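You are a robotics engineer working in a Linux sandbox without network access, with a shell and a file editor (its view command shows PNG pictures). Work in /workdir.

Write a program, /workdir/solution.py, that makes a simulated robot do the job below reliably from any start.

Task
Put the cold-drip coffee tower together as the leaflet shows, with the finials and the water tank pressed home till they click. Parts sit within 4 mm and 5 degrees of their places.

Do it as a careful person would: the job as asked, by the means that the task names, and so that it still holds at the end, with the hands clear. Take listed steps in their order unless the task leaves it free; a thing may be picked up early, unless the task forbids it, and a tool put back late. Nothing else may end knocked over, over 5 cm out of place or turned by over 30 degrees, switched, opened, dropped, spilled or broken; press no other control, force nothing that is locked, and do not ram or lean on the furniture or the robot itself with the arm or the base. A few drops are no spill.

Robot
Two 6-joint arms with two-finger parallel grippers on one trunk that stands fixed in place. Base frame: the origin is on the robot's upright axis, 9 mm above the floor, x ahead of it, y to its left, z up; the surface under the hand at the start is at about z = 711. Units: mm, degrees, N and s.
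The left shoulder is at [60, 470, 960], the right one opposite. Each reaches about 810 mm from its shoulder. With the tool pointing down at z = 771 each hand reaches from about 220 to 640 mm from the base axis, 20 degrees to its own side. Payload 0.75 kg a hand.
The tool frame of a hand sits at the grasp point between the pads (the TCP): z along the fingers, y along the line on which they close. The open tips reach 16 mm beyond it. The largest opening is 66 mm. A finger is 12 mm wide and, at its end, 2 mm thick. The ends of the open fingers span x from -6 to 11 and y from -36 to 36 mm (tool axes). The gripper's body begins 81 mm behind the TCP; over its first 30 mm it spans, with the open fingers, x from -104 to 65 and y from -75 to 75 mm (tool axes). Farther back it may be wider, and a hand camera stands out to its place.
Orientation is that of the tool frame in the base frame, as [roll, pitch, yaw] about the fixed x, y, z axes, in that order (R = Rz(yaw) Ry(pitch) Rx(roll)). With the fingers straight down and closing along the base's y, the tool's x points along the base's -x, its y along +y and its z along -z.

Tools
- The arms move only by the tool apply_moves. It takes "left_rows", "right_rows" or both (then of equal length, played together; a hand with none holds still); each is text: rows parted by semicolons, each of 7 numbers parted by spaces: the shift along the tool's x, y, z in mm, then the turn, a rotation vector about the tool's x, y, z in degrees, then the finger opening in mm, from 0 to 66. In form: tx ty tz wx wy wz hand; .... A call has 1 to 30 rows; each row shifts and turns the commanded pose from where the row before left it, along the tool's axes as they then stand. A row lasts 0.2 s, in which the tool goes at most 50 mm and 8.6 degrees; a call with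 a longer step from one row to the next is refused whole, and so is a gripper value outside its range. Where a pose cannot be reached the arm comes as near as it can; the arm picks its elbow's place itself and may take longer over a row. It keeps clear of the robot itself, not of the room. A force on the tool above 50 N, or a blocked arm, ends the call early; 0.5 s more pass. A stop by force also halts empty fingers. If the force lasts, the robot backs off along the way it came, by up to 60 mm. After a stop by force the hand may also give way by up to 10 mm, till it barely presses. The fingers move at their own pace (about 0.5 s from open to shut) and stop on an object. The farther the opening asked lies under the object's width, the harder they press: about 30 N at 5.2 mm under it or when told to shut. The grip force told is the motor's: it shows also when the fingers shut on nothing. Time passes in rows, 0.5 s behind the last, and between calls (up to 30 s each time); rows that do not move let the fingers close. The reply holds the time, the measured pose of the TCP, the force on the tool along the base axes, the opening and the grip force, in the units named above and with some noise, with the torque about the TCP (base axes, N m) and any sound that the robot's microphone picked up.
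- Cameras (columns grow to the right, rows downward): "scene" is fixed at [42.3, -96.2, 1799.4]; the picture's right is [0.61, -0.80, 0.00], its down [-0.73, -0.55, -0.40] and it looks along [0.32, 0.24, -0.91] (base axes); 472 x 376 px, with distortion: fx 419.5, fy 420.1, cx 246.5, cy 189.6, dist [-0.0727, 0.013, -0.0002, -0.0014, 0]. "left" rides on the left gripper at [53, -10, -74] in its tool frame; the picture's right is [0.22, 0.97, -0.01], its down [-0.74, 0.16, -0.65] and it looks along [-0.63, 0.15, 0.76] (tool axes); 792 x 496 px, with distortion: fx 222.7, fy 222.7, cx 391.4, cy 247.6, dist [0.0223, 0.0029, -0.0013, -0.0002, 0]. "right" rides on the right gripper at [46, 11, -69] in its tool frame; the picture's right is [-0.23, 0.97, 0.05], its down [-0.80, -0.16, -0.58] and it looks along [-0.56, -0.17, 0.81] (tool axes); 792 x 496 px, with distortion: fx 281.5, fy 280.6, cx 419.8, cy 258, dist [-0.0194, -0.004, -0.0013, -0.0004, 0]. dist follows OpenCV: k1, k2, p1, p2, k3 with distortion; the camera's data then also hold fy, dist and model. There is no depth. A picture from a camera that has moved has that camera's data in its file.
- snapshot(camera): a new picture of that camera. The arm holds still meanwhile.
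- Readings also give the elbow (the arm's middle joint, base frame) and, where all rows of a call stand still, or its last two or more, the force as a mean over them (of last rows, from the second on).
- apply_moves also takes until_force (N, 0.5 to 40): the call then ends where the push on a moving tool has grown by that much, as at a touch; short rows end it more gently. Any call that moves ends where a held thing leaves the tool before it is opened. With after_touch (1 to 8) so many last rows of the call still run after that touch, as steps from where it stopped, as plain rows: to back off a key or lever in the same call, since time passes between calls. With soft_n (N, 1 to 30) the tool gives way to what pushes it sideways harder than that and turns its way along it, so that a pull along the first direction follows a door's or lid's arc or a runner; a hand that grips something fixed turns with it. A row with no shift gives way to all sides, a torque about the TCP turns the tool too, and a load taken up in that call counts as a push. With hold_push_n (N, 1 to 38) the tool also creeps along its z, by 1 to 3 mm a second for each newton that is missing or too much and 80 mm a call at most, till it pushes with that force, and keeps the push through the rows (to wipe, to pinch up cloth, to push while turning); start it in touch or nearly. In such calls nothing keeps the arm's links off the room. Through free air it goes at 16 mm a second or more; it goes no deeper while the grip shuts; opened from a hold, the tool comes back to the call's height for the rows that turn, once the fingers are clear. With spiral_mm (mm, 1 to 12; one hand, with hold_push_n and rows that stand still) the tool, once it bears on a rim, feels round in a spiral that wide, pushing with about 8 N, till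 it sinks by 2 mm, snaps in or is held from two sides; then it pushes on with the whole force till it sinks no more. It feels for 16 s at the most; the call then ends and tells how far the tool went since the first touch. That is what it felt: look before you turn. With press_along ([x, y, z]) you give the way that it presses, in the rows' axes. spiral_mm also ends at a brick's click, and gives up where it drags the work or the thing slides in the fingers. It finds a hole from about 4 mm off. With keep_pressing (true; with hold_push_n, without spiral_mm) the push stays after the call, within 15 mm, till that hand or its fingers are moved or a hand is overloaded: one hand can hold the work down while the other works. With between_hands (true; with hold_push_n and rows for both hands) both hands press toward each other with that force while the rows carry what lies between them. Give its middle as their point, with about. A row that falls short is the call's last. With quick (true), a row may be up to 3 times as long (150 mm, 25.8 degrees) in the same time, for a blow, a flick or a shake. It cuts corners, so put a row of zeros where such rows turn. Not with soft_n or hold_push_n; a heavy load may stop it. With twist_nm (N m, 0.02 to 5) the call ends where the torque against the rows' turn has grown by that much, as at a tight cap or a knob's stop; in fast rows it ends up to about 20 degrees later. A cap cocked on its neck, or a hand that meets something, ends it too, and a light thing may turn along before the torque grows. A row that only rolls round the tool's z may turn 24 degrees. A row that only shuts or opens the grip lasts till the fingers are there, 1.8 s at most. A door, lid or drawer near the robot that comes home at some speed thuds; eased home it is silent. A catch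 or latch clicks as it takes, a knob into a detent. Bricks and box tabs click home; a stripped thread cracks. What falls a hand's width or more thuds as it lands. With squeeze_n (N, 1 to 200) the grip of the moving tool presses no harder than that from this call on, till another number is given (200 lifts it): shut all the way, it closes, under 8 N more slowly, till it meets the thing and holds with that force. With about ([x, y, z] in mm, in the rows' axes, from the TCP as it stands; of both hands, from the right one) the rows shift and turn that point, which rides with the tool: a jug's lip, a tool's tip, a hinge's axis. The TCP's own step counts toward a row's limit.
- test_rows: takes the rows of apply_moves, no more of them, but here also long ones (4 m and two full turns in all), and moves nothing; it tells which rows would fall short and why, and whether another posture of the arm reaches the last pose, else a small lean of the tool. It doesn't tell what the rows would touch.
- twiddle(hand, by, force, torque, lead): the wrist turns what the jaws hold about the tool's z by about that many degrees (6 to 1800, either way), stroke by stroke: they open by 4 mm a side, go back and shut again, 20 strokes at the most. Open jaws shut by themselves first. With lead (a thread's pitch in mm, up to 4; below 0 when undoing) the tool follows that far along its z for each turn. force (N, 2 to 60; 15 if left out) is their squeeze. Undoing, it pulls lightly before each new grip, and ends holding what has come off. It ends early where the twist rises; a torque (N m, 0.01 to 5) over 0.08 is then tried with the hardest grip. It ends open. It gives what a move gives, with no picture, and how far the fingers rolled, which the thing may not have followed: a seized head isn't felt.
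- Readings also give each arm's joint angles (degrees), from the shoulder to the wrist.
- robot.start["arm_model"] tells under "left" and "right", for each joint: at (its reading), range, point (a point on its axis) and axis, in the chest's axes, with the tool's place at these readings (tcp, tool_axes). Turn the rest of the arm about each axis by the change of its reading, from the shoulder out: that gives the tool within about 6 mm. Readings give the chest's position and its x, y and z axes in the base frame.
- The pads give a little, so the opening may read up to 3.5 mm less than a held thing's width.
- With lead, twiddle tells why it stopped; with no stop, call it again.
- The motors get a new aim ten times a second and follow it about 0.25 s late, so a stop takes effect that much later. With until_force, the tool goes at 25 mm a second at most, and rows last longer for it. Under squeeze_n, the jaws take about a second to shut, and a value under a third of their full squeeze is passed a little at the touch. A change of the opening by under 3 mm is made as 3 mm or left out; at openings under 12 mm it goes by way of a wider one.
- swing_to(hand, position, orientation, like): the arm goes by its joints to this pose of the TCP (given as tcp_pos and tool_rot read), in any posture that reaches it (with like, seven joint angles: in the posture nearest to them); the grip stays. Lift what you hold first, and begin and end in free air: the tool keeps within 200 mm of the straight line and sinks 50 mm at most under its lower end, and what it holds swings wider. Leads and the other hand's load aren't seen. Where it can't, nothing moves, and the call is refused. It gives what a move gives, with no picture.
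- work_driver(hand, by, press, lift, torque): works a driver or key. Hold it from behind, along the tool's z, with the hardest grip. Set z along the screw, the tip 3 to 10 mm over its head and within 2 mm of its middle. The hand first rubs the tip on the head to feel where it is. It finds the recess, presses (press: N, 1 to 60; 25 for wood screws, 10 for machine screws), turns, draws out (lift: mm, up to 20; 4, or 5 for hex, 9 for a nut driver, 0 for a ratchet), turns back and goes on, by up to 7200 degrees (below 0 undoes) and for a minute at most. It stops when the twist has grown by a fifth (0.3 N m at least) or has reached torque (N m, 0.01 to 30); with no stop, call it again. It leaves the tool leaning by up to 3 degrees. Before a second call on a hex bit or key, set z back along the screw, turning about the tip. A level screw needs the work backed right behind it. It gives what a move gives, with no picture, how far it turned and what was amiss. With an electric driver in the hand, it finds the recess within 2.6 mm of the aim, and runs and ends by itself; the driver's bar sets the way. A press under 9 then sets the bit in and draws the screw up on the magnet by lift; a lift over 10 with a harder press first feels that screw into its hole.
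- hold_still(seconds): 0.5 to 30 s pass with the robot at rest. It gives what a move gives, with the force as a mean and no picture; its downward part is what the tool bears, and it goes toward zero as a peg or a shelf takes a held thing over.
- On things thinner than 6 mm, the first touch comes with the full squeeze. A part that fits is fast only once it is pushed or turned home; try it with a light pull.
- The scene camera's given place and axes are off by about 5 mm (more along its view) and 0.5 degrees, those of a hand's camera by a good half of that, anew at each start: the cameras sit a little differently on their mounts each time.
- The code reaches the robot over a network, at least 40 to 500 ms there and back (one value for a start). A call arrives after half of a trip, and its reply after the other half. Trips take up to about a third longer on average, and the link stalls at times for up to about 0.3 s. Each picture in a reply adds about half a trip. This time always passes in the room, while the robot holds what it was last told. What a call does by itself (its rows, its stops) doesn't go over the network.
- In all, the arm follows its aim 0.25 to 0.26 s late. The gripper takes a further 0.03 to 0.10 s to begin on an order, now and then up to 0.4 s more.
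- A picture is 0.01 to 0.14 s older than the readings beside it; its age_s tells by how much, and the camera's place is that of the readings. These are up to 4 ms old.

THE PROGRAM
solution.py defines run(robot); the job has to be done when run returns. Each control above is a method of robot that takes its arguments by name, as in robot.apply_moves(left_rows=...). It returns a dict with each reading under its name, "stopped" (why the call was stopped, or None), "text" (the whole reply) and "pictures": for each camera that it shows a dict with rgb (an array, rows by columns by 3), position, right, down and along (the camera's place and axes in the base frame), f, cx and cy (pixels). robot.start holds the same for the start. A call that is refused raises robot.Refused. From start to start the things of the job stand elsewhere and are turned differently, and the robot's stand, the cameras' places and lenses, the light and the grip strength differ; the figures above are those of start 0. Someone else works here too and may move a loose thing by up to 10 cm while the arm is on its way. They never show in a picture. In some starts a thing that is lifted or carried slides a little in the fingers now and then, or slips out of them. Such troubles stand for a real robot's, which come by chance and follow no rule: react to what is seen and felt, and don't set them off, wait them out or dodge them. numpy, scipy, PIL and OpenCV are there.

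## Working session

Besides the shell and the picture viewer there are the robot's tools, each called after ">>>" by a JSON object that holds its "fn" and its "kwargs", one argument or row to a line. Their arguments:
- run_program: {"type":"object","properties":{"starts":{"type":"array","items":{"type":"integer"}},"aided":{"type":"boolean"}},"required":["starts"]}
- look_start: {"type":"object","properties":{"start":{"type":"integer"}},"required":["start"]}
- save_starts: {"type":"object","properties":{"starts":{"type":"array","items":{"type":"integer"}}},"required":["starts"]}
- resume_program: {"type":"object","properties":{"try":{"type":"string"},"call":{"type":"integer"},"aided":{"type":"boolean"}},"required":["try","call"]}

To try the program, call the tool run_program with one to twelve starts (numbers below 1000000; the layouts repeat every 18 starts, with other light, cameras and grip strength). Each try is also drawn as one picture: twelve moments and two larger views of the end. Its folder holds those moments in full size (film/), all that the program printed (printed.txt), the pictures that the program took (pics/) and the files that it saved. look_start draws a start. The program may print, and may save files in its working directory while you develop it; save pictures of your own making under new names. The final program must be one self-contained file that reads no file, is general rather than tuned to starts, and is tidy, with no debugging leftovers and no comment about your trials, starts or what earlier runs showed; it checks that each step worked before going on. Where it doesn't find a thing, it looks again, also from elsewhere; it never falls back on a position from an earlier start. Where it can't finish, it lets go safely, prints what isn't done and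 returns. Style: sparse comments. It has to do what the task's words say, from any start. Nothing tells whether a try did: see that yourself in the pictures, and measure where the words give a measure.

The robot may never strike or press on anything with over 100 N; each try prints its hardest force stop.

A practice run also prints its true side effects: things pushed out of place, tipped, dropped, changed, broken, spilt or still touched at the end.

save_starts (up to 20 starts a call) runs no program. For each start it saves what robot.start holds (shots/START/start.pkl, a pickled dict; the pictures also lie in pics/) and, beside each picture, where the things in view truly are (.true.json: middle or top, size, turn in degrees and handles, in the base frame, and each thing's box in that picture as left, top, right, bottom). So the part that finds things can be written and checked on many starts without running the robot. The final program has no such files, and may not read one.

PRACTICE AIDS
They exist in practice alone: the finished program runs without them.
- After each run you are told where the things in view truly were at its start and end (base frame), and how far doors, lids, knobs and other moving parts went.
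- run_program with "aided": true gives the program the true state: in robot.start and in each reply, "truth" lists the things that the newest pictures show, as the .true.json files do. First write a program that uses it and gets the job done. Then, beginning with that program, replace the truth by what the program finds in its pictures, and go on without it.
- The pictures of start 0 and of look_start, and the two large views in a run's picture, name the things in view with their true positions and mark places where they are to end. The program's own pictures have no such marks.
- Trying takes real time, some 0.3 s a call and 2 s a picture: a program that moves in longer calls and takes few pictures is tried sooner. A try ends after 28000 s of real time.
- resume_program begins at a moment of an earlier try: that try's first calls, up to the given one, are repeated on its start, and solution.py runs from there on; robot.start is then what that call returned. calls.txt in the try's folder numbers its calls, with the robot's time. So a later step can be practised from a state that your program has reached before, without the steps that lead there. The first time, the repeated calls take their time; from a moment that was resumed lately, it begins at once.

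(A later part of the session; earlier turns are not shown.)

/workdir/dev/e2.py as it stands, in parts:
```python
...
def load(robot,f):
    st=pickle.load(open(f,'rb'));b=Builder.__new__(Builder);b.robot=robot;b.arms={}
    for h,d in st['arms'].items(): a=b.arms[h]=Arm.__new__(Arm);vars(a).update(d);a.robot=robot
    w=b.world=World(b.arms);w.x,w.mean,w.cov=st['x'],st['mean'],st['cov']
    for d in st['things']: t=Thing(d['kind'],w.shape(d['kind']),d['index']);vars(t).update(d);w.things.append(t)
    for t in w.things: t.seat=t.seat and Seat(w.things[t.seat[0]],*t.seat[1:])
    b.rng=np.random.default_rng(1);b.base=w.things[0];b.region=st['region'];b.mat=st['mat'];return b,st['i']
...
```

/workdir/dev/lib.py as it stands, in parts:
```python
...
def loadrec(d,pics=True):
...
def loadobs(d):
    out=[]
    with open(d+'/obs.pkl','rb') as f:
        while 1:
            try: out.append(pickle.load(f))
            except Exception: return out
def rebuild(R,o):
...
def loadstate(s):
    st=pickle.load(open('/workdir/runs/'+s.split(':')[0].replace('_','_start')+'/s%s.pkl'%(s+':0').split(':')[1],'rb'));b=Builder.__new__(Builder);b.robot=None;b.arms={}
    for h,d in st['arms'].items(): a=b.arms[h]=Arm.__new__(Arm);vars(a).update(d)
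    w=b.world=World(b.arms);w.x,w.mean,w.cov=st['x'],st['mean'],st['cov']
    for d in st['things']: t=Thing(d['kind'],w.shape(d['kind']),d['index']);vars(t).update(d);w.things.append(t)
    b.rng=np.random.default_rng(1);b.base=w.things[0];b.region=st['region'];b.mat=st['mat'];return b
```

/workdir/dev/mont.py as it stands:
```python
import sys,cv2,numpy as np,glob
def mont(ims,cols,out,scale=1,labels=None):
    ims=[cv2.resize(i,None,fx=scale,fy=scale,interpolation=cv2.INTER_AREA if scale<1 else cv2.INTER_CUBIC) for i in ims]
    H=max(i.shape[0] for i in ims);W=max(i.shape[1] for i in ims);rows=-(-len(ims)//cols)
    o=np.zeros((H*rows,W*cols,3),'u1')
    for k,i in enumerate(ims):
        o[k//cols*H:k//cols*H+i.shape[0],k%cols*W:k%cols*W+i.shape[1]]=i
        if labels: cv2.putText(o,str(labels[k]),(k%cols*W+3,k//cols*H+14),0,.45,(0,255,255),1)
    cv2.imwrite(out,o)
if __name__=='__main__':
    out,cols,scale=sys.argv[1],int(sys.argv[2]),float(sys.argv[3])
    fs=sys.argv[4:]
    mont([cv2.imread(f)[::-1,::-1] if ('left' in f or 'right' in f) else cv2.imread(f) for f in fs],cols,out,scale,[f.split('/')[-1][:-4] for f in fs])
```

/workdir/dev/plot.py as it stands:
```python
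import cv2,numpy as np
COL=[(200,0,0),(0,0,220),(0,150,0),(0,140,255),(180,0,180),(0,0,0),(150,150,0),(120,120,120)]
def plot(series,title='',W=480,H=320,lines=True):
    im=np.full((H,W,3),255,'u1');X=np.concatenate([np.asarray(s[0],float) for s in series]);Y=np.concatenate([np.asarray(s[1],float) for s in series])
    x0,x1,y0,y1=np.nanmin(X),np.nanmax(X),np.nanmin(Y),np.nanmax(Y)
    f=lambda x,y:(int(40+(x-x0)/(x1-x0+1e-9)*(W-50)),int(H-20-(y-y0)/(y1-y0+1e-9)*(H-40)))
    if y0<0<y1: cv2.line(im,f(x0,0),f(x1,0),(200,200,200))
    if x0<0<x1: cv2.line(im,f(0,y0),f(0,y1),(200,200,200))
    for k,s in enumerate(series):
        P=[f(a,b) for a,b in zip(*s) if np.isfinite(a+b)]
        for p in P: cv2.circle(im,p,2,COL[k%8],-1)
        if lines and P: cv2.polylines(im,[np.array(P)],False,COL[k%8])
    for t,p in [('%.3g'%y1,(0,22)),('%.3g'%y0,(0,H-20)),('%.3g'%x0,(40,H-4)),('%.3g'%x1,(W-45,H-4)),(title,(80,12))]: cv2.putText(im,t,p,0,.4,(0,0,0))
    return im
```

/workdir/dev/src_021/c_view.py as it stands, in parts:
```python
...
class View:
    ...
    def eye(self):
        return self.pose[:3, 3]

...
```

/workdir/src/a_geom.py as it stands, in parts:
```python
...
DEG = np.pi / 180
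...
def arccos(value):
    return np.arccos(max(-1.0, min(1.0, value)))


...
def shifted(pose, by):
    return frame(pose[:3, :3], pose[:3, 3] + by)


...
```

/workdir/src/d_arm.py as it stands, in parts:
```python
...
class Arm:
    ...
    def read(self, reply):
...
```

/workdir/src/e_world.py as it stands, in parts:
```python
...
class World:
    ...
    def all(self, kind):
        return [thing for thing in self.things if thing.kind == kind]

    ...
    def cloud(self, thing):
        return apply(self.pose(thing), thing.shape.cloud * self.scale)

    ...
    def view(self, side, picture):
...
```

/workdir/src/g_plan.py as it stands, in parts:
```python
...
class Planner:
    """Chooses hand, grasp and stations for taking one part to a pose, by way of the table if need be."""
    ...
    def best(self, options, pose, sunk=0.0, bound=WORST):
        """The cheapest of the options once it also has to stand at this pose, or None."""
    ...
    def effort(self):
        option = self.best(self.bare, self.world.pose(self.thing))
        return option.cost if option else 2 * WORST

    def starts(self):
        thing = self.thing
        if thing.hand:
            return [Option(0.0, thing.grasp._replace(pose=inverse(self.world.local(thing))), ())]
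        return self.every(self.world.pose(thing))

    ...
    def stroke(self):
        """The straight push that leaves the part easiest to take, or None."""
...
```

```bash
cd /workdir; cat dev/show.py dev/lib.py | cut -c1-260; grep -E "DROP|LOST|found|false|stray|examined|TROUBLE|PUSH|STOP|refused" runs/026_start49/log.txt | cut -c1-200
```

```text
"""show.py run:n[,n..][:half] ... crops around the wanted thing with outlines"""
exec(open("/workdir/dev/lib.py").read())
ims=[];lab=[]
for a in sys.argv[1:]:
    d,ns,*h=a.split(':');d=glob.glob('/workdir/runs/'+d.replace('_','_start'))[0];R=loadrec(d,False);O=loadobs(d)
    for n in ns.split(','):
        o=min(O,key=lambda o:abs(o['n']-int(n)));w,V,W=rebuild(R,o)
        for v in V[-2:]:
            t=W[0];half=float(h[0]) if h else t.shape.extent*1.35+10
            if half==0: im=cv2.resize(draw(w,v),(400,250))
            else:
                im,to=vcrop(v,apply(w.pose(t),t.shape.middle*w.scale),abs(half),400);P={u:w.pose(u) for u in w.things}
                for u in w.things if half>0 else []:
                    p=apply(P[u],u.shape.edges(unapply(P[u],v.eye)/w.scale)[0]*w.scale);p=p[~w.hidden(p,v.eye,P)&v.shows(p,v.project(p))];dots(im,to(p),(0,255,0) if u in W else (255,255,0),.5)
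            ims.append(im);lab.append('%s %d %s %s'%(a.split(':')[0],o['n'],v.side[0],o['ok']))
mont(ims,min(len(ims),4 if len(ims)!=6 else 3),'/workdir/v/a.png',1 if len(ims)<7 else .85,lab)
import sys,glob,pickle,json,time,collections
sys.path.insert(0,'/workdir/dev')
for _f in sorted(glob.glob('/workdir/src/*.py')): exec(compile(open(_f).read(),_f,'exec'))
from mont import mont
from plot import plot
np.set_printoptions(precision=2,suppress=True,linewidth=200)
NAME={'tower base':'base','cork coaster':'coaster','coffee beaker':'beaker','long tower post':'long post','short tower post':'short post','filter shelf':'filter shelf','valve shelf':'valve shelf','grounds cup':'cup','steel sieve':'sieve','drip spreader':'sprea
SC=dict(zip([0,1,2,3,4,5,6,7,8,9,10,11,13,14,15,16,17],np.array([1.034, 0.968, 0.979, 0.983, 0.982, 1.041, 1.034, 1.011, 0.964, 0.914, 0.934, 0.923, 1.032, 0.998, 0.929, 1.043, 0.918])*170/164))
def vcrop(v,at,half,n=380,axes=None):
    at=np.array(at,float);z=unit(at-v.pose[:3,3]);x=unit(np.cross(z,UP));y=np.cross(z,x)
    if axes is not None: x,y=axes
    g=np.linspace(-half,half,n);uv=v.project(at+g[None,:,None]*x+g[:,None,None]*y).astype('f4')
    im=cv2.remap(np.ascontiguousarray(v.rgb[...,::-1]),uv,None,cv2.INTER_CUBIC)
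    e=v.pose[:3,3].copy();nn=np.cross(x,y)
    def to(P):
        d=P-e;Q=e+d*(((at-e)@nn)/(d@nn))[:,None]-at;return (np.c_[Q@x,Q@y]/half+1)*(n-1)/2
    return im,to
def dots(im,uv,col,r=1):
    for p in uv:
        if np.abs(p).max()<1e4: cv2.circle(im,(int(p[0]*16),int(p[1]*16)),int(r*16),col,-1,cv2.LINE_AA,4)
def loadrec(d,pics=True):
    out=[]
    with open(d+'/rec.pkl','rb') as f:
        while 1:
            try: n,k,r=pickle.load(f)
            except Exception: return out
            if pics:
                for p in r['pictures'].values(): p['rgb']=cv2.imdecode(p['rgb'],1)
            out.append((n,k,r))
def loadworld(d,upto=None):
    R=loadrec(d)
    class Ro: start=R[0][2]
    w=World({h:Arm(Ro,h) for h in HANDS});V=[]
    for n,k,r in R[:upto]:
        if 'left_force' in r:
            for a in w.arms.values(): a.read(r)
        elif k.get('camera') in HANDS: V.append(w.view(k['camera'],r['pictures'][k['camera']]))
    return w,V,R[0][2].get('truth')
def truepose(t,sc):
    n=NAME[t['name']];T=frame(rot_z(t['yaw']*DEG),t['centre'])@frame(None,[0,-15.5*sc*('shelf' in n),-SHAPES[n].height*sc/2]);return n,T
def draw(w,v,things=None,z=1):
    o=Outline(w,v,things or w.things,3);im=cv2.resize(v.rgb[...,::-1],None,fx=z,fy=z,interpolation=cv2.INTER_CUBIC);dots(im,(o.uv+.5)*z-.5,(0,255,0),.7);return im[::-1,::-1].copy()
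def loadobs(d):
    out=[]
    with open(d+'/obs.pkl','rb') as f:
        while 1:
            try: out.append(pickle.load(f))
            except Exception: return out
def rebuild(R,o):
    class Ro: start={**R[0][2],'pictures':{h:dict(right=[1,0,0],down=[0,1,0],along=[0,0,1],position=[0,0,0]) for h in HANDS}}
    w=World({h:Arm(Ro,h) for h in HANDS})
    for h in HANDS: w.arms[h].mount=o['mounts'][h]
    w.x=o['x'].copy();w.mean=w.x.copy();w.cov=np.eye(len(w.x))*1e-8
    for k,i,a,h,b in o['things']:
        t=Thing(k,w.shape(k),i);t.anchor,t.hand,t.built=a,h,b;w.things.append(t)
    V=[]
    for side,n,pose,post,slack in o['views']:
        r=next(R[j][2] for j in range(n,-1,-1) if 'left_force' in R[j][2])
        for a in w.arms.values(): a.read(r)
        p=dict(R[n][2]['pictures'][side]);p['rgb']=cv2.imdecode(p['rgb'],1);v=w.view(side,p);v.slack=slack;w.aim(v);V.append(v)
    return w,V,[w.things[i] for i in o['wanted']]
def loadstate(s):
    st=pickle.load(open('/workdir/runs/'+s.split(':')[0].replace('_','_start')+'/s%s.pkl'%(s+':0').split(':')[1],'rb'));b=Builder.__new__(Builder);b.robot=None;b.arms={}
    for h,d in st['arms'].items(): a=b.arms[h]=Arm.__new__(Arm);vars(a).update(d)
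    w=b.world=World(b.arms);w.x,w.mean,w.cov=st['x'],st['mean'],st['cov']
    for d in st['things']: t=Thing(d['kind'],w.shape(d['kind']),d['index']);vars(t).update(d);w.things.append(t)
    b.rng=np.random.default_rng(1);b.base=w.things[0];b.region=st['region'];b.mat=st['mat'];return b
81/84   LOST beaker [552.7 239.5 760.6] None  
93/84   examined beaker 0:161/0.80 0:152/0.77 180:143/0.75 160:60/0.53 180:55/0.51 0:30/0.43 158:29/0.43 90:11/0.37
93/84   found beaker [551.4 242.8  35.1] [ 0. -0.  1.]
246/338 DROP
249/342   LOST long post [486.5 164.1 993.7] left heard: thud 
291/342   examined long post 98:46/0.61 96:43/0.59 90:20/0.46 96:17/0.44 86:4/0.36 89:-2/0.32 51:-9/0.25 50:-10/0.25
291/342   false long post [432.1 200.6  26.2] [-0.5  0.8 -0.1]
363/342   examined long post 98:43/0.58 0:20/0.43 97:14/0.42 89:7/0.38 86:5/0.36 90:2/0.35 80:0/0.34 79:-3/0.31
363/342   false long post [431.4 200.3  27.7] [-0.5  0.8 -0.1]
375/342   examined long post 97:44/0.60 98:43/0.59 90:14/0.42 96:13/0.42 96:2/0.34 57:-6/0.29 92:-7/0.29 54:-7/0.29
375/342   false long post [431.2 201.6  28. ] [-0.5  0.8 -0.1]
524/633   examined long post 86:19/0.45 96:18/0.45 90:14/0.42 93:2/0.34 88:1/0.34 0:1/0.34 104:0/0.34 0:0/0.33
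524/633   false long post [439.  179.4  21. ] [ 0.5 -0.9  0.1]
530/633   examined long post 90:21/0.56 90:19/0.57 93:13/0.49 90:12/0.46 90:11/0.42 90:11/0.43 90:11/0.41 89:9/0.46
530/633   false long post [747.8 540.4  10.6] [ 1. -0.  0.]
530/633 TROUBLE the long post is nowhere in sight
```

```bash
cd /workdir; export OMP_NUM_THREADS=1 OPENBLAS_NUM_THREADS=1; sed -i 's/for v in V\[-2:\]:/for v in V[-int(os.environ.get("NV",2)):]:/; s/^ims=\[\];lab=\[\]/import os;ims=[];lab=[]/' dev/show.py; NV=4 python3 dev/show.py 026_49:291
```

```text
(no output)
```

View /workdir/v/a.png

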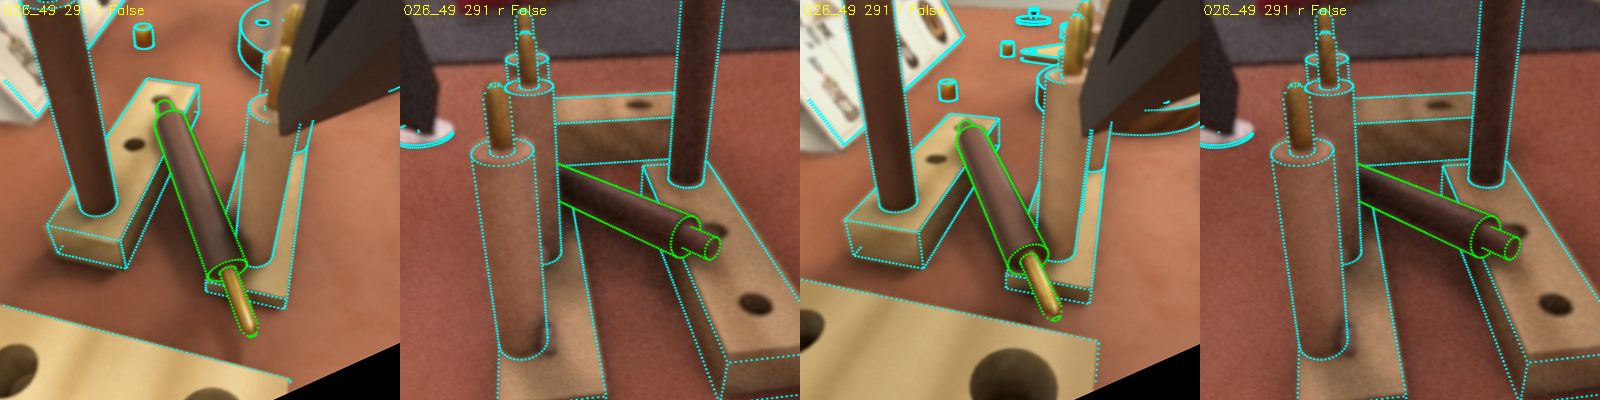

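```bash
cd /workdir; export OMP_NUM_THREADS=1 OPENBLAS_NUM_THREADS=1; grep -E "DROP|found|false|stray|examined|PUSH|STOP|refused" runs/026_start38/log.txt | cut -c1-110 | head -24; NV=4 python3 dev/show.py 026_38:212:170,380:170
```

```text
166/261 DROP
212/272   examined long post 90:41/0.64 90:40/0.61 87:37/0.63 85:29/0.58 90:26/0.53 90:10/0.38 95:8/0.38 83:6/
212/272   false long post [659.2  32.9  10.1] [0.3 1.  0. ]
284/272   examined long post 90:91/0.79 90:55/0.75 90:50/0.58 99:39/0.57 89:30/0.52 90:29/0.59 90:28/0.55 89:2
284/272   found long post [649.   44.    9.6] [ 0.3  1.  -0. ]
399/664   examined long post 90:121/0.82 90:76/0.63 93:57/0.60 99:50/0.58 85:33/0.53 93:33/0.50 90:31/0.46 90:
399/664   found long post [650.3  44.8   9.9] [ 0.3  1.  -0. ]
428/664   examined long post 90:45/0.51 90:38/0.48 90:38/0.48 91:36/0.50 90:31/0.46 78:27/0.50 99:23/0.45 90:2
428/664   false long post [654.9  44.7  10.1] [0.3 0.9 0. ]
450/664   examined long post 90:171/0.95 90:165/0.93 96:54/0.63 90:46/0.49 88:42/0.51 85:42/0.54 92:33/0.47 90
450/664   found long post [650.1  46.1  10.4] [0.3 1.  0. ]
450/664   stray tank [465.9 341.7  36.8] [ 0.2  1.  -0.2]
472/664   examined long post 90:53/0.65 90:53/0.66 90:48/0.62 90:39/0.57 97:29/0.72 83:29/0.55 90:27/0.57 90:2
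472/664   false long post [657.2  50.   10.1] [-0.3 -1.   0. ]
496/664   examined long post 90:125/0.82 83:39/0.53 95:37/0.56 88:31/0.49 86:28/0.50 90:25/0.50 90:20/0.41 90:
496/664   found long post [650.5  45.9  10. ] [ 0.3  1.  -0. ]
526/664   examined long post 90:119/0.79 90:45/0.51 90:37/0.48 90:37/0.48 90:30/0.45 84:29/0.48 95:28/0.47 81:
526/664   found long post [650.9  45.3   9.5] [ 0.3  1.  -0. ]
553/664   examined long post 90:82/0.63 81:60/0.58 90:54/0.54 90:47/0.53 96:41/0.52 80:36/0.53 71:30/0.48 90:2
553/664   false long post [654.   43.4  10.1] [0.3 0.9 0. ]
576/664   examined long post 90:90/0.65 90:79/0.65 90:59/0.53 90:36/0.45 90:35/0.46 92:33/0.48 78:17/0.41 101:
576/664   found long post [650.2  44.3  11.4] [0.3 1.  0. ]
585/664   PUSH left [-18.1 -57.2   0. ]
621/1152   examined long post 90:146/0.82 88:68/0.58 86:63/0.60 90:59/0.55 90:49/0.51 92:45/0.52 90:45/0.49 87Traceback (most recent call last):
  File "/workdir/dev/show.py", line 9, in <module>
    t=W[0];half=float(h[0]) if h else t.shape.extent*1.35+10
                ~~~~~^^^^^^
ValueError: could not convert string to float: '170,380'
```

View /workdir/v/a.png

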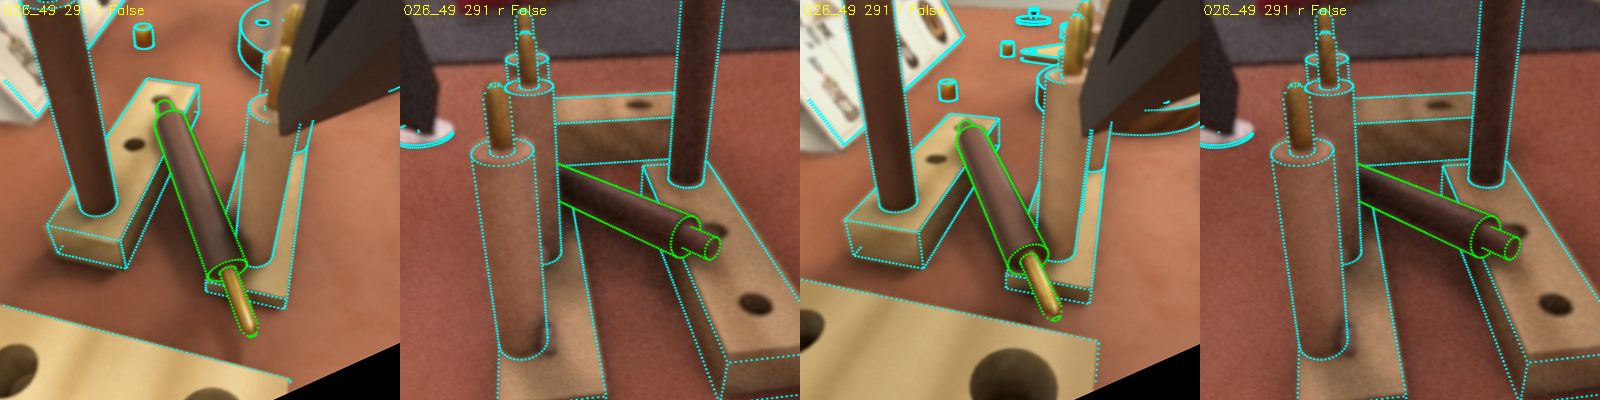

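```bash
cd /workdir; export OMP_NUM_THREADS=1 OPENBLAS_NUM_THREADS=1; sed -n '/^28[0-9]\//,/^380\//p' runs/026_start38/log.txt | cut -c1-140 | head -20;  sed -n '/^585\//,/^602\//p' runs/026_start38/log.txt | cut -c1-140 | head -24; NV=4 python3 dev/show.py 026_38:212,450:170
```

```text
284/272   examined long post 90:91/0.79 90:55/0.75 90:50/0.58 99:39/0.57 89:30/0.52 90:29/0.59 90:28/0.55 89:25/0.49
284/272   found long post [649.   44.    9.6] [ 0.3  1.  -0. ]
294/272     searched 0.79 0.81
294/272   obs beaker 0.79 tower 1.02 
294/272   inspected [-0.3  0.3  0.4]
294/272 LONG POST left lean 40  cost 5.3
300/272   obs long post 1.10 tower 1.00 
300/272    near
301/544     glide [ 0.1 -1.4 -0.3 -0.2 -0.2 -0.2] [-3.5  3.2  0.2] 
302/544   obs long post 1.21 tower 1.00 
302/544    near
303/548     glide [-0.5  0.9 -0.5  0.4  0.2  0.4] [0.6 0.5 1.8] 
304/550       inch [-0.3  0.6 -5.6] step 4.8 owed 0.9 [-2.7  2.8  0.2] 
305/551       inch [ 0.5 -0.2 -2.8] step 2.8 owed 0.6 [0.3 0.2 1.5] 
306/552       inch [-0.6  0.3 -1. ] step 2.2 owed 0.9 [-2.8  1.4  2.2] 
307/553       inch [-0.3 -0.4  0.1] step 1.3 owed 0.8 [ 0.2 -0.2  0.8] 
308/555   grip 18.9 of 20.2 [-0.1 -0.  -0.1 -0.  -0.1  0.3]
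309/558     glide [ 0.1  0.5 -1.  -0.2  0.1  0.4] [-0.7 -0.7 -3.1] 
310/558   obs long post 1.15 tower 1.00 
310/558   in hand [-2.1  0.4  1.8  0.3 -1.6  0.3]
585/664   obs beaker 0.94 tower 1.04 
585/664   inspected [1.  0.4 0.5]
585/664   TROUBLE no hand can bring the long post to its place
585/664   PUSH left [-18.1 -57.2   0. ]
590/1132     glide [-0.  -0.6  1.4  0.1 -0.1  0. ] [-4.8  3.1  2. ] 
591/1133       inch [  0.2   0.4 -30.1] step 6.0 owed -0.3 [-5.1  2.   1.5] 
592/1134       inch [ -0.5   0.3 -24.1] step 6.0 owed 0.0 [-3.8  1.8  2.4] 
593/1135       inch [ -0.7   0.2 -19.6] step 6.0 owed 1.5 [-3.4  1.6  1.2] 
594/1137       inch [ -0.2  -0.5 -14.2] step 6.0 owed 1.7 [-2.6  1.2  2. ] 
595/1138       inch [ 0.7 -1.2 -6.1] step 6.0 owed -1.0 [-5.5  2.4  1.8] 
596/1139       inch [ 0.9 -0.1 -2.7] step 3.0 owed -0.3 [-5.2  3.4  2.8] 
597/1140       inch [ 0.1  0.9 -1.2] step 2.2 owed 0.7 [-6.4  2.9  2.7] 
598/1141       inch [-0.1  0.9 -1.3] step 1.5 owed 2.1 [-6.1  2.3  3.6] 
599/1143       inch [-0.1  0.9 -1.3] step 1.6 owed 3.1 [-4.6  1.5  5.3] 
600/1144       inch [-20.6 -61.5  -1.2] step 5.0 owed 4.7 [-10.3   6.6   6.4] 
601/1145       inch [-21.5 -59.9  -1.2] step 5.0 owed 7.0 [-9.9  7.1  6.7] 
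602/1147     glide [-2.8 -3.3 -3.2 -0.2  0.1 -0.5] [ 6.7 -3.7 -3.6] 
```

View /workdir/v/a.png

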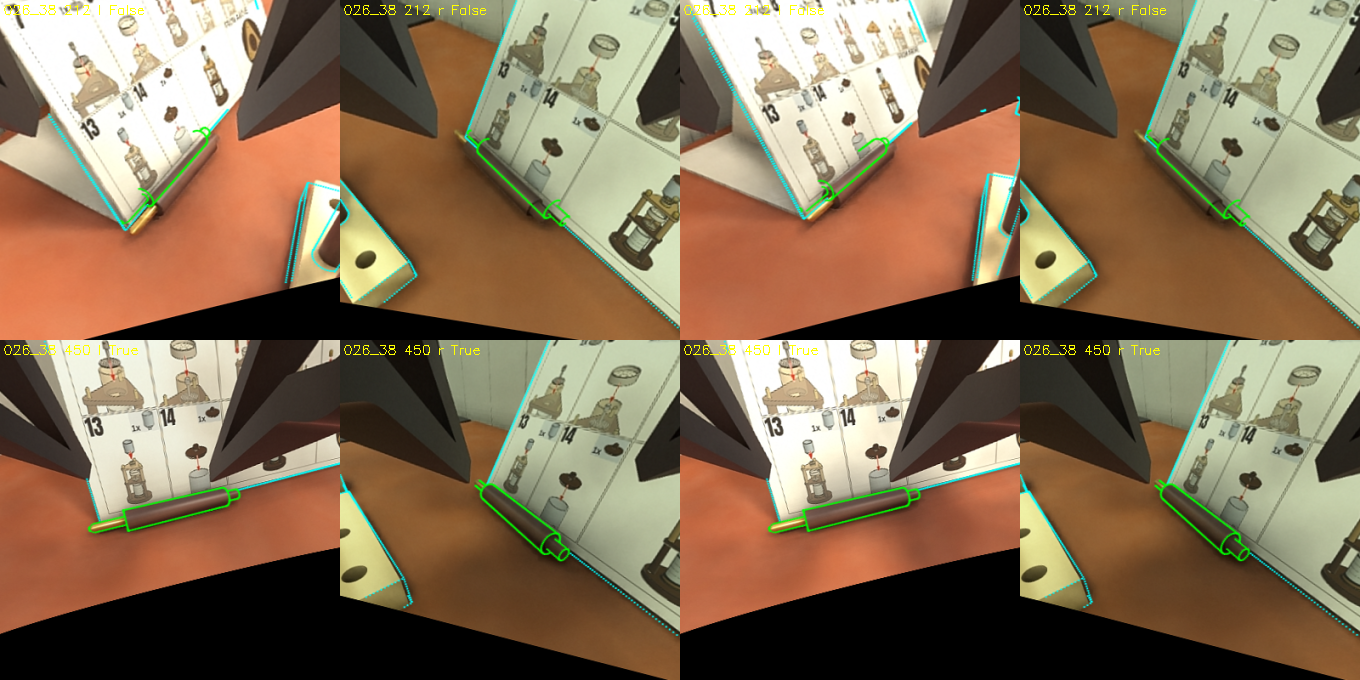

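```bash
cd /workdir; export OMP_NUM_THREADS=1 OPENBLAS_NUM_THREADS=1; sed -n '/^904\//,/^968\//p' runs/026_start37/log.txt | cut -c1-140 | head -12; echo; sed -n '/^980\//,/^1111\//p' runs/026_start44/log.txt | cut -c1-220 | head -24; NV=4 python3 dev/show.py 026_37:954:70 026_44:1080:70
```

```text
904/1401 DROP
908/1408   WIDTH 0.0
908/1408   LOST finial [ 379.7  -36.4 1069. ] right  heard: snapheard: thud
919/1408    near
943/1408    near
954/1408   examined finial 90:56/1.35 90:55/1.33 90:33/0.93 90:15/0.61 0:13/0.59 90:13/0.57 21:8/0.52 180:5/0.41
954/1408   found finial [515.6  40.7   9. ] [0.4 0.9 0. ]
954/1408   TROUBLE no hand can bring the finial to its place
954/1408   LOST finial [515.6  40.7 728.1] None  heard: snapheard: thud
959/1408    near
968/1408   examined finial 90:60/1.40 90:59/1.38 90:36/0.97 31:22/0.87 133:16/0.66 90:14/0.59 0:11/0.54 90:9/0.50

980/1423 DROP
984/1433   WIDTH 0.0
984/1433   LOST valve [ 315.6   22.8 1144.7] left heard: thud heard: snap
993/1433    near
1016/1433    near
1072/1433    near
1080/1433   examined valve 66:14/0.48 66:8/0.43 67:8/0.42 72:4/0.38 65:3/0.37 60:0/0.33 65:-4/0.28 65:-5/0.26
1080/1433   false valve [ 365.6 -630.6   23.2] [ 0.1 -0.9  0.4]
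1080/1433    near
1081/1607   refused it found no way there; nothing moved [  2.3  -0.9 143.4 -58.4  41.6 120. ] [-56.2 -76.2 159.6  15.7  90.1 -56.3]
1085/1633   swing STOP False [-19.1 -24.5   5.3  24.2  15.9 -57.6]
1086/1634   refused it found no way there; nothing moved [-37.2 -53.3 143.6  -8.   86.3  -1.5] [-56.2 -76.2 159.6  15.7  90.1 -56.3]
1088/1643   swing STOP False [ -8.7  -7.4   7.6  11.3   3.1 -20.6]
1089/1644   refused it found no way there; nothing moved [-56.9 -72.8 147.9  15.6  98.2 -55.3] [-56.2 -76.2 159.6  15.7  90.1 -56.3]
1090/1646   swing STOP True [-0.  -2.7  9.4 -1.1 -5.7 -2. ]
1091/1647   refused it found no way there; nothing moved [-57.6 -73.4 147.8  16.1  98.5 -56. ] [-56.2 -76.2 159.6  15.7  90.1 -56.3]
1092/1649   swing STOP True [ 1.  -2.5  9.5 -1.3 -6.  -1.1]
1092/1649   refused it found no way there; nothing moved [-57.2 -73.7 150.1  17.   96.1 -55.2] [ -99.5  -27.7  153.4   23.5   76.6 -147.9]
1094/1662   swing STOP False [-42.3  45.5   2.9   6.4 -18.7 -92.3]
1095/1665   refused it found no way there; nothing moved [ -99.4  -35.6  145.1   22.8   91.8 -142.9] [ -99.5  -27.7  153.4   23.5   76.6 -147.9]
1096/1667   swing STOP True [ 0.1  3.7  4.1 -0.1 -6.5 -2.7]
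1097/1669   refused it found no way there; nothing moved [ -99.6  -35.   145.1   23.1   91.7 -143.4] [ -99.5  -27.7  153.4   23.5   76.6 -147.9]
1098/1671   swing STOP True [-0.1  3.6  4.2 -0.1 -6.7 -2.7]
1099/1672   refused it found no way there; nothing moved [ -99.5  -35.3  145.2   23.    91.5 -143.6] [ -99.5  -27.7  153.4   23.5   76.6 -147.9]
```

View /workdir/v/a.png

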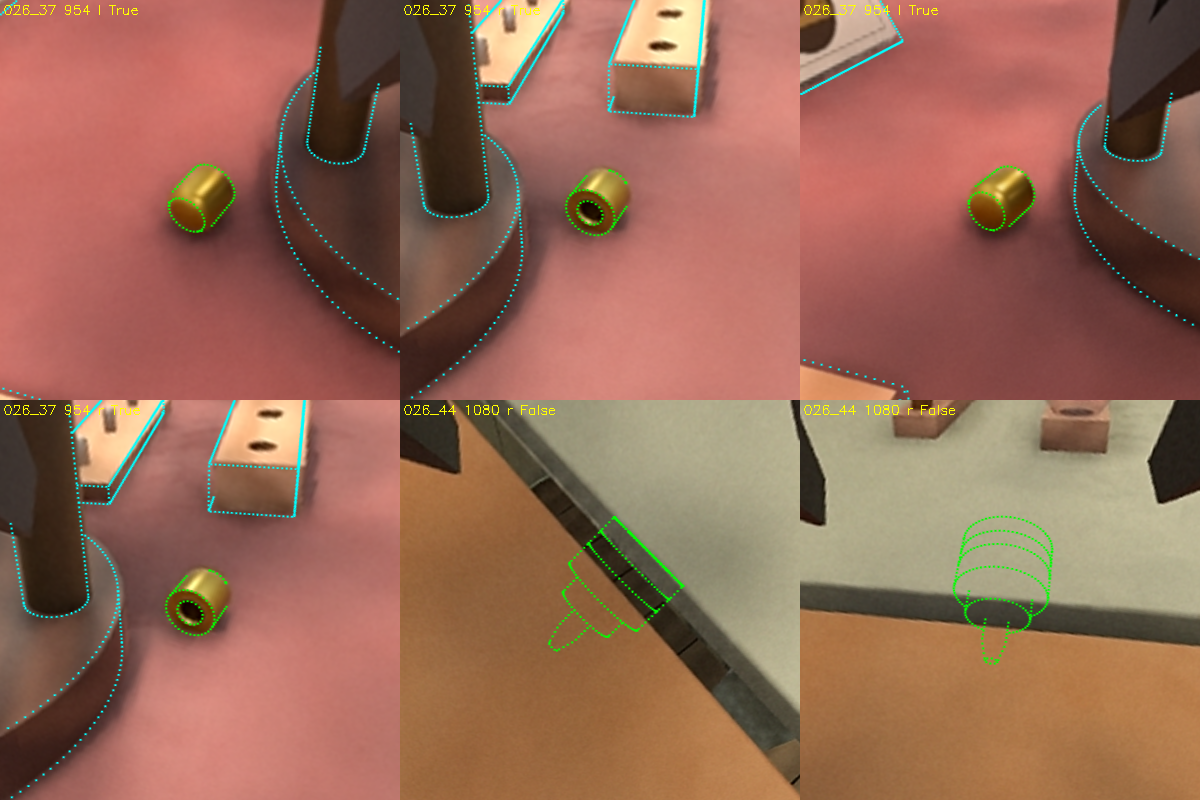

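```bash
cd /workdir; export OMP_NUM_THREADS=1 OPENBLAS_NUM_THREADS=1; cat > /tmp/a.py <<'E'
exec(open('/workdir/dev/lib.py').read())
for d,ns in (('026_start44',[1082,1083,1084,1085,1090,1096]),('026_start50',[1029,1030,1031,1032])):
    R=loadrec('runs/'+d,False)
    for n in ns:
        nm,k,r=R[n];print(n,nm,[len(v.split(';')) for v in k.values() if isinstance(v,str)],r.get('stopped'),[l[:200] for l in r['text'].splitlines() if not l.startswith(('left_','right_','time','chest'))])
E
python3 /tmp/a.py; sed -n '/^97[0-9]\//,/^1040\//p' runs/026_start50/log.txt | grep -v inch | cut -c1-150 | head -40
```

```text
1082 apply_moves [30] None ["right joints allow a turn about the tool's z of: [100.0, -240.0]"]
1083 apply_moves [30] None ["right joints allow a turn about the tool's z of: [150.0, -190.0]"]
1084 apply_moves [30] None ["right joints allow a turn about the tool's z of: [60.0, 0.0]"]
1085 apply_moves [19] None ["right joints allow a turn about the tool's z of: [60.0, 0.0]"]
1090 apply_moves [9] None ["right hand out of reach, approached as far as the arm can: row 3 (row 3: the arm would meet the robot's body; short by 8.0 mm and 0.0 degrees)", "right joints allow a turn about the tool's z of: [40.0, 0.0]"]
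1096 apply_moves [12] None ["right hand out of reach, approached as far as the arm can: row 8 (row 8: the arm would meet the robot's body; short by 5.0 mm and 0.0 degrees)", "right joints allow a turn about the tool's z of: [320.0, -30.0]"]
1029 apply_moves [30] None ["right joints allow a turn about the tool's z of: [230.0, -120.0]"]
1030 apply_moves [30] None ["right joints allow a turn about the tool's z of: [170.0, -180.0]"]
1031 apply_moves [30] None ["right hand out of reach, approached as far as the arm can: row 21 (row 21: the arm would meet the robot's body; short by 3.0 mm and 1.0 degrees)", "right joints allow a turn about the tool's z of: [90.0, 0.0]"]
1032 swing_to [1] None []
971/1419   obs short post 1.21 tower 1.06 
971/1419   end [-0.3 -1.3 -0.2  0.1 -0.1  0. ]
971/1419 saved 10
971/1419 SHORT POST left lean 70  cost 10.7
976/1419   obs short post 1.36 tower 1.00 
976/1419    near
977/1435     glide [ 1.4  0.2  1.4  0.1 -0.2  0.2] [-2.6 -0.1  1.9] 
978/1435   obs short post 1.32 tower 1.00 
978/1435    near
981/1439     glide [-0.8 -0.7 -4.3  0.2  0.1 -0.2] [ 0.   0.3 -2.3] 
981/1439 SHORT POST left lean 60 up cost 12.4
984/1439   obs short post 0.90 tower 1.00 
984/1439    near
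985/1452     glide [ 1.5 -0.4  0.9  0.1 -0.4  0.1] [-1.4  0.3  1.5] 
986/1452   obs short post 1.01 tower 1.00 
986/1452    near
992/1459   grip 6.7 of 8.2 [1.5 0.5 1.4 0.3 0.8 0.1]
993/1461     glide [ 0.5  0.2 -0.9  0.2 -0.3 -0.3] [ 2.7  0.9 -3.2] 
994/1461     searched 0.32 0.32
994/1461   obs short post 0.32 tower 1.00 BAD
994/1461     searched 0.32 0.16
994/1461   obs short post 0.32 tower 1.00 BAD
994/1461     searched 0.32 0.00
994/1461   obs short post 0.32 tower 1.00 BAD
994/1461   LOST short post [410.7 268.6 777.9] left  
999/1461   refound [-0.7 -0.5  1.2  0.3  2.2  0.1]
999/1461   obs short post 0.93 tower 1.00 
1008/1461   obs short post 1.13 tower 1.06 
1008/1461   in hand [ 0.1 -2.8  0.5  1.1  0.3  1. ]
1009/1487     glide [-1.6  0.1 -0.3 -0.   0.3  0.2] [-0.3 -1.   1. ] 
1011/1487   obs short post 1.13 tower 1.08 
1011/1487   in hand [ 0.7 -1.6  0.8  0.7  0.3  0.5]
1021/1498   at 0 [-0.1  0.  -0.2 -0.7  0.4  0.1]
1023/1498   obs short post 1.03 tower 1.08 
1023/1498   in hand [ 0.8 -1.2  0.8  0.8  0.4  0.3]
1023/1498   seen at [-0.2 -0.6  0.  -0.9  0.3  0. ]
1025/1504     glide [-0.8 -0.4 -1.3 -0.1 -0.1 -0.5] [ 0.   0.1 -2.7] 
1028/1504   obs short post 1.14 tower 1.05 
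1028/1504   end [-0.2 -1.1 -0.1  0.2 -0.  -0. ]
1028/1504 saved 11
```

View /workdir/runs/026_start50/film.png

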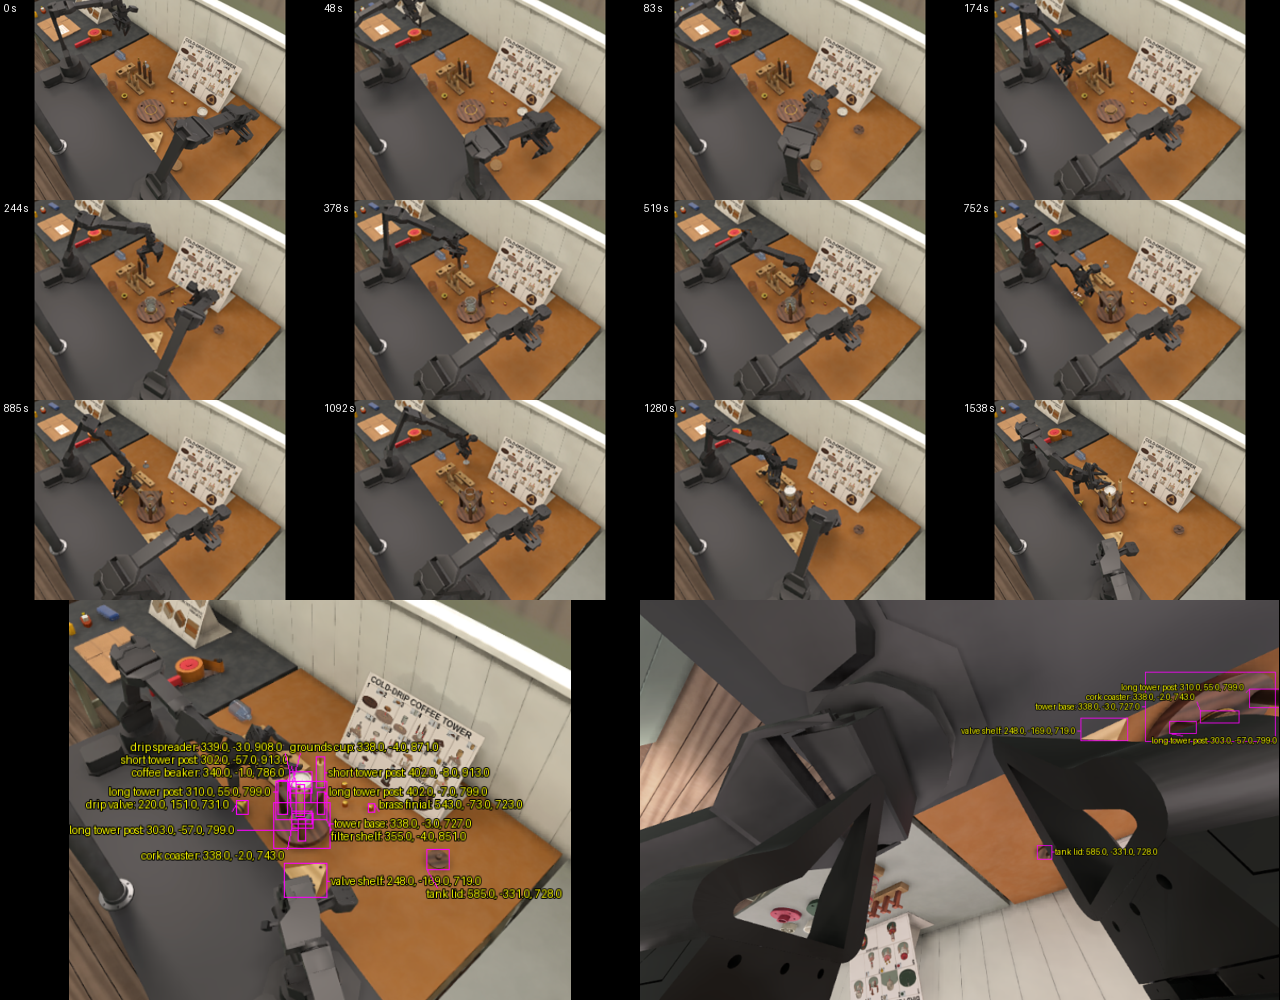

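```bash
cd /workdir; export OMP_NUM_THREADS=1 OPENBLAS_NUM_THREADS=1; grep -E "^10(2[89]|3|4)" runs/026_start50/log.txt | cut -c1-190 | tail -n +4| head; grep -E "DROP|LOST|found|false|stray|TROUBLE|PUSH|STOP|refused|RELAY" runs/026_start50/log.txt | cut -c1-130 | head -42;  cat > /tmp/a.py <<'E'
exec(open('/workdir/dev/lib.py').read())
R=loadrec('runs/026_start50',False)
for n in [1025]+list(range(1029,1043)):
    nm,k,r=R[n]
    if 'left_force' in r: print(n,nm,list(k)[0],k.get('hand',''),r['right_joint angles'],r['right_tcp_pos'],r['left_tcp_pos'])
R=loadrec('runs/026_start44',False)
for n in range(1081,1089):
    nm,k,r=R[n]
    if 'left_force' in r: print(n,nm,list(k)[0],k.get('hand',''),r['right_joint angles'],r['right_tcp_pos'])
E
python3 /tmp/a.py
```

```text
1028/1504   obs short post 1.14 tower 1.05 
1028/1504   end [-0.2 -1.1 -0.1  0.2 -0.  -0. ]
1028/1504 saved 11
1028/1504   TROUBLE no hand can bring the short post to its place
1028/1504   LOST short post [ 176.5 -511.6  724.2] None  
1028/1504   refused it found no way there; nothing moved [  37.6   -2.2  134.7   84.2   31.1 -113.4] [ 78.1 -73.6 162.9  -9.9  95.5 115.1]
1031/1529   swing STOP True [ 12.4 -21.9   8.7 -28.6  19.6  69.8]
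1032/1530   refused it found no way there; nothing moved [ 65.5 -53.4 143.5  18.2  87.8  49. ] [ 78.1 -73.6 162.9  -9.9  95.5 115.1]
1033/1533   swing STOP True [  9.2 -14.8  14.5 -20.8   5.6  49.1]
1033/1533   refused it found no way there; nothing moved [ 68.9 -58.8 148.3  11.   89.9  66. ] [ 77.9 -71.7 151.1 -10.2 105.1 113. ]
168/227 DROP
171/231   LOST long post [401.9  -5.9 910. ] left heard: thud 
194/231   found long post [521.4  70.5  11.1] [ 1. -0. -0.]
287/406   TROUBLE no hand can bring the long post to its place
287/406   PUSH left [-51.2  31.3   0. ]
321/457   LOST long post [450.4 113.6 725.3] None  
345/460   found long post [477.7 113.6  10.2] [ 1.   0.2 -0. ]
352/460   TROUBLE no hand can bring the long post to its place
352/460   PUSH left [-20.8  21.6   0. ]
373/536   LOST long post [453.1 139.1 724.5] None  
396/539   found long post [457.9 139.   10.4] [0.9 0.4 0. ]
422/620   refused it found no way there; nothing moved [-32.2  26.   85.4  14.4  37.8 -48. ] [-46.7 -12.8 131.5  84.2 -30.4 -66.9]
513/742 DROP
516/747   LOST cup [ 312.9   39.  1057.4] left heard: thud 
536/747   false valve [158.4 212.2  18.8] [ 0.  0. -1.]
536/747   stray valve [255.1 163.5  30.9] [-0.  0.  1.]
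563/747   found short post [411.7 268.4   9.8] [-0.1  1.  -0. ]
577/747   found cup [222.9 201.   27.6] [-0.6  0.8 -0. ]
594/747   false short post [ 160.7 -198.5   10.3] [ 0.1 -1.   0. ]
594/747   stray short post [361.3 185.6  66. ] [0. 0. 1.]
594/747   stray short post [368.  235.1  66. ] [0. 0. 1.]
609/891   RELAY [545.  216.  742.2] 6.123233995736766e-17
634/929   LOST cup [535.9 215.8 808.9] left  
665/929   found cup [499.2 258.8  27.8] [0.2 1.  0. ]
725/1060   LOST sieve [528.8 353.2 759.6] left  
738/1063   found sieve [533.  352.3  11.7] [-0.  0.  1.]
831/1182   LOST short post [361.4 185.6 780.2] None  
864/1194   false short post [381.6 320.1  29.3] [-0.   1.   0.2]
924/1349   refused it found no way there; nothing moved [37.4 26.1 77.8 10.5 59.  -3.3] [ 26.3 -42.7 153.  -10.1  75.1 119.5]
931/1349   found short post [ 176.5 -511.7   10.2] [ 0.1 -1.  -0. ]
994/1461   LOST short post [410.7 268.6 777.9] left  
999/1461   refound [-0.7 -0.5  1.2  0.3  2.2  0.1]
1028/1504   TROUBLE no hand can bring the short post to its place
1028/1504   LOST short post [ 176.5 -511.6  724.2] None  
1028/1504   refused it found no way there; nothing moved [  37.6   -2.2  134.7   84.2   31.1 -113.4] [ 78.1 -73.6 162.9  -9.9  95.
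1031/1529   swing STOP True [ 12.4 -21.9   8.7 -28.6  19.6  69.8]
1032/1530   refused it found no way there; nothing moved [ 65.5 -53.4 143.5  18.2  87.8  49. ] [ 78.1 -73.6 162.9  -9.9  95.5 115.
1033/1533   swing STOP True [  9.2 -14.8  14.5 -20.8   5.6  49.1]
1033/1533   refused it found no way there; nothing moved [ 68.9 -58.8 148.3  11.   89.9  66. ] [ 77.9 -71.7 151.1 -10.2 105.1 113.
1034/1534   swing STOP True [  8.8 -12.8   2.8 -21.2  15.2  46.9]
1035/1535   refused it found no way there; nothing moved [ 69.2 -57.7 136.9  10.9  99.9  68.1] [ 78.1 -73.6 162.9  -9.9  95.5 115.
1036/1538   swing STOP True [  5.7 -11.1  18.2 -14.4  -3.   32.2]
1025 apply_moves left_rows  [37.6, -2.0, 0.0, 134.7, 84.6, 31.2, -114.0] [305.3, -151.3, 935.5] [289.9, -54.0, 1059.1]
1029 apply_moves right_rows  [48.1, -20.9, 0.0, 142.0, 59.6, 47.7, -54.0] [153.7, -175.0, 973.0] [290.0, -53.3, 1063.7]
1030 apply_moves right_rows  [58.9, -39.5, 0.0, 149.2, 34.8, 64.3, 6.1] [59.5, -271.9, 959.8] [290.0, -53.3, 1063.8]
1031 apply_moves right_rows  [65.6, -51.7, 0.0, 154.1, 18.7, 76.0, 45.1] [45.5, -351.0, 938.6] [290.0, -53.3, 1063.8]
1032 swing_to hand right [65.4, -53.3, 0.0, 143.4, 18.1, 87.9, 48.9] [45.8, -351.2, 996.7] [290.0, -53.3, 1063.8]
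1033 apply_moves right_rows  [68.9, -58.7, 0.0, 148.2, 11.0, 89.9, 65.9] [51.9, -385.1, 973.1] [290.0, -53.3, 1063.8]
1034 apply_moves right_rows  [69.2, -58.7, 0.0, 148.2, 11.0, 89.9, 66.1] [51.7, -385.2, 973.1] [290.0, -53.3, 1063.8]
1035 swing_to hand right [69.1, -57.6, 0.0, 136.7, 11.0, 100.0, 68.0] [52.1, -386.0, 1031.3] [290.0, -53.3, 1063.8]
1036 apply_moves right_rows  [72.4, -62.5, 0.0, 144.6, 4.6, 98.5, 82.8] [62.2, -411.5, 993.5] [290.0, -53.3, 1063.8]Traceback (most recent call last):
  File "/tmp/a.py", line 4, in <module>
    nm,k,r=R[n]
           ~^^^
IndexError: list index out of range
```

```bash
cd /workdir; export OMP_NUM_THREADS=1 OPENBLAS_NUM_THREADS=1; cp -r src dev/src_026; cat >> dev/lib.py <<'E'
def at(s):
    """at('026_37:954') -> builder with the world of that observation, its views, the wanted thing, the record"""
    d,n=s.split(':');D='/workdir/runs/'+d.replace('_','_start');R=loadrec(D,False);o=min(loadobs(D)[::-1],key=lambda o:abs(o['n']-int(n)))
    w,V,W=rebuild(R,o);S=[(pickle.load(open(f,'rb'))['n'],f) for f in glob.glob(D+'/s*.pkl')];b=loadstate(d+':'+max(e for e in S if e[0]<=o['n'] or e==min(S))[1].split('/s')[-1][:-4])
    m=len(b.world.x);w.cov=np.eye(len(w.x))*1e-6;w.cov[:m,:m]=b.world.cov
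    for t in w.things:
        t.lean=arccos(w.pose(t)[2,2])
    b.world,b.arms,b.base=w,w.arms,w.all('base')[0];return b,V,W[0],R
def snaps(w,R,lo,hi):
    V=[]
    for n in range(lo,hi+1):
        if R[n][0]=='snapshot':
            r=next(R[j][2] for j in range(n,-1,-1) if 'left_force' in R[j][2]);side=R[n][1]['camera']
            for a in w.arms.values(): a.read(r)
            p=dict(R[n][2]['pictures'][side]);p['rgb']=cv2.imdecode(p['rgb'],1);V.append(w.view(side,p));V[-1].n=n
    return V
E
cat > /tmp/a.py <<'E'
exec(open('/workdir/dev/lib.py').read())
b,V,t,R=at('026_37:954');w=b.world
P=Planner(w,t,b.mat);print(P.effort())
for o in P.starts(): print(o.cost,o.grasp.side,arccos(-o.grasp.pose[2,2])/DEG)
op=P.pusher
def pu(p,way):
    r=op(p,way);print('pusher',way,r[0],r[3]);return r
P.pusher=pu
print(P.stroke())
pose=w.pose(t)
for dy in (90,60,30,0,-30,-60,-90): print([round((lambda o:o.cost if o else 99)(P.best(P.bare,shifted(pose,[dx,dy,0])))) for dx in (0,30,60,90)])
print([(u.kind,w.cloud(u).mean(0).round()) for u in w.things if not u.built])
E
python3 /tmp/a.py
```

```text
60.0
pusher [0.42 0.91 0.  ] None 0
pusher [-0.09  1.    0.  ] None 0
pusher [-0.58  0.82  0.  ] None 0
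pusher [-0.42 -0.91  0.  ] left 15
pusher [ 0.09 -1.    0.  ] left 15
pusher [ 0.58 -0.82  0.  ] None 0
pusher [ 0.91 -0.42  0.  ] None 0
pusher [1.   0.09 0.  ] None 0
pusher [0.82 0.58 0.  ] None 0
None
[99, 99, 16, 16]
[8, 99, 99, 17]
[99, 99, 99, 99]
[99, 99, 99, 99]
[99, 99, 99, 99]
[99, 15, 16, 99]
[13, 13, 14, 99]
[('valve', array([315., 412., 748.])), ('lid', array([ 278., -366.,  728.])), ('stand', array([540., 366., 742.])), ('short rack', array([467., 222., 726.])), ('long rack', array([556., 206., 736.])), ('leaflet', array([735.,  15., 851.])), ('tank', array([582., 445., 749.])), ('finial', array([516.,  41., 728.]))]
```

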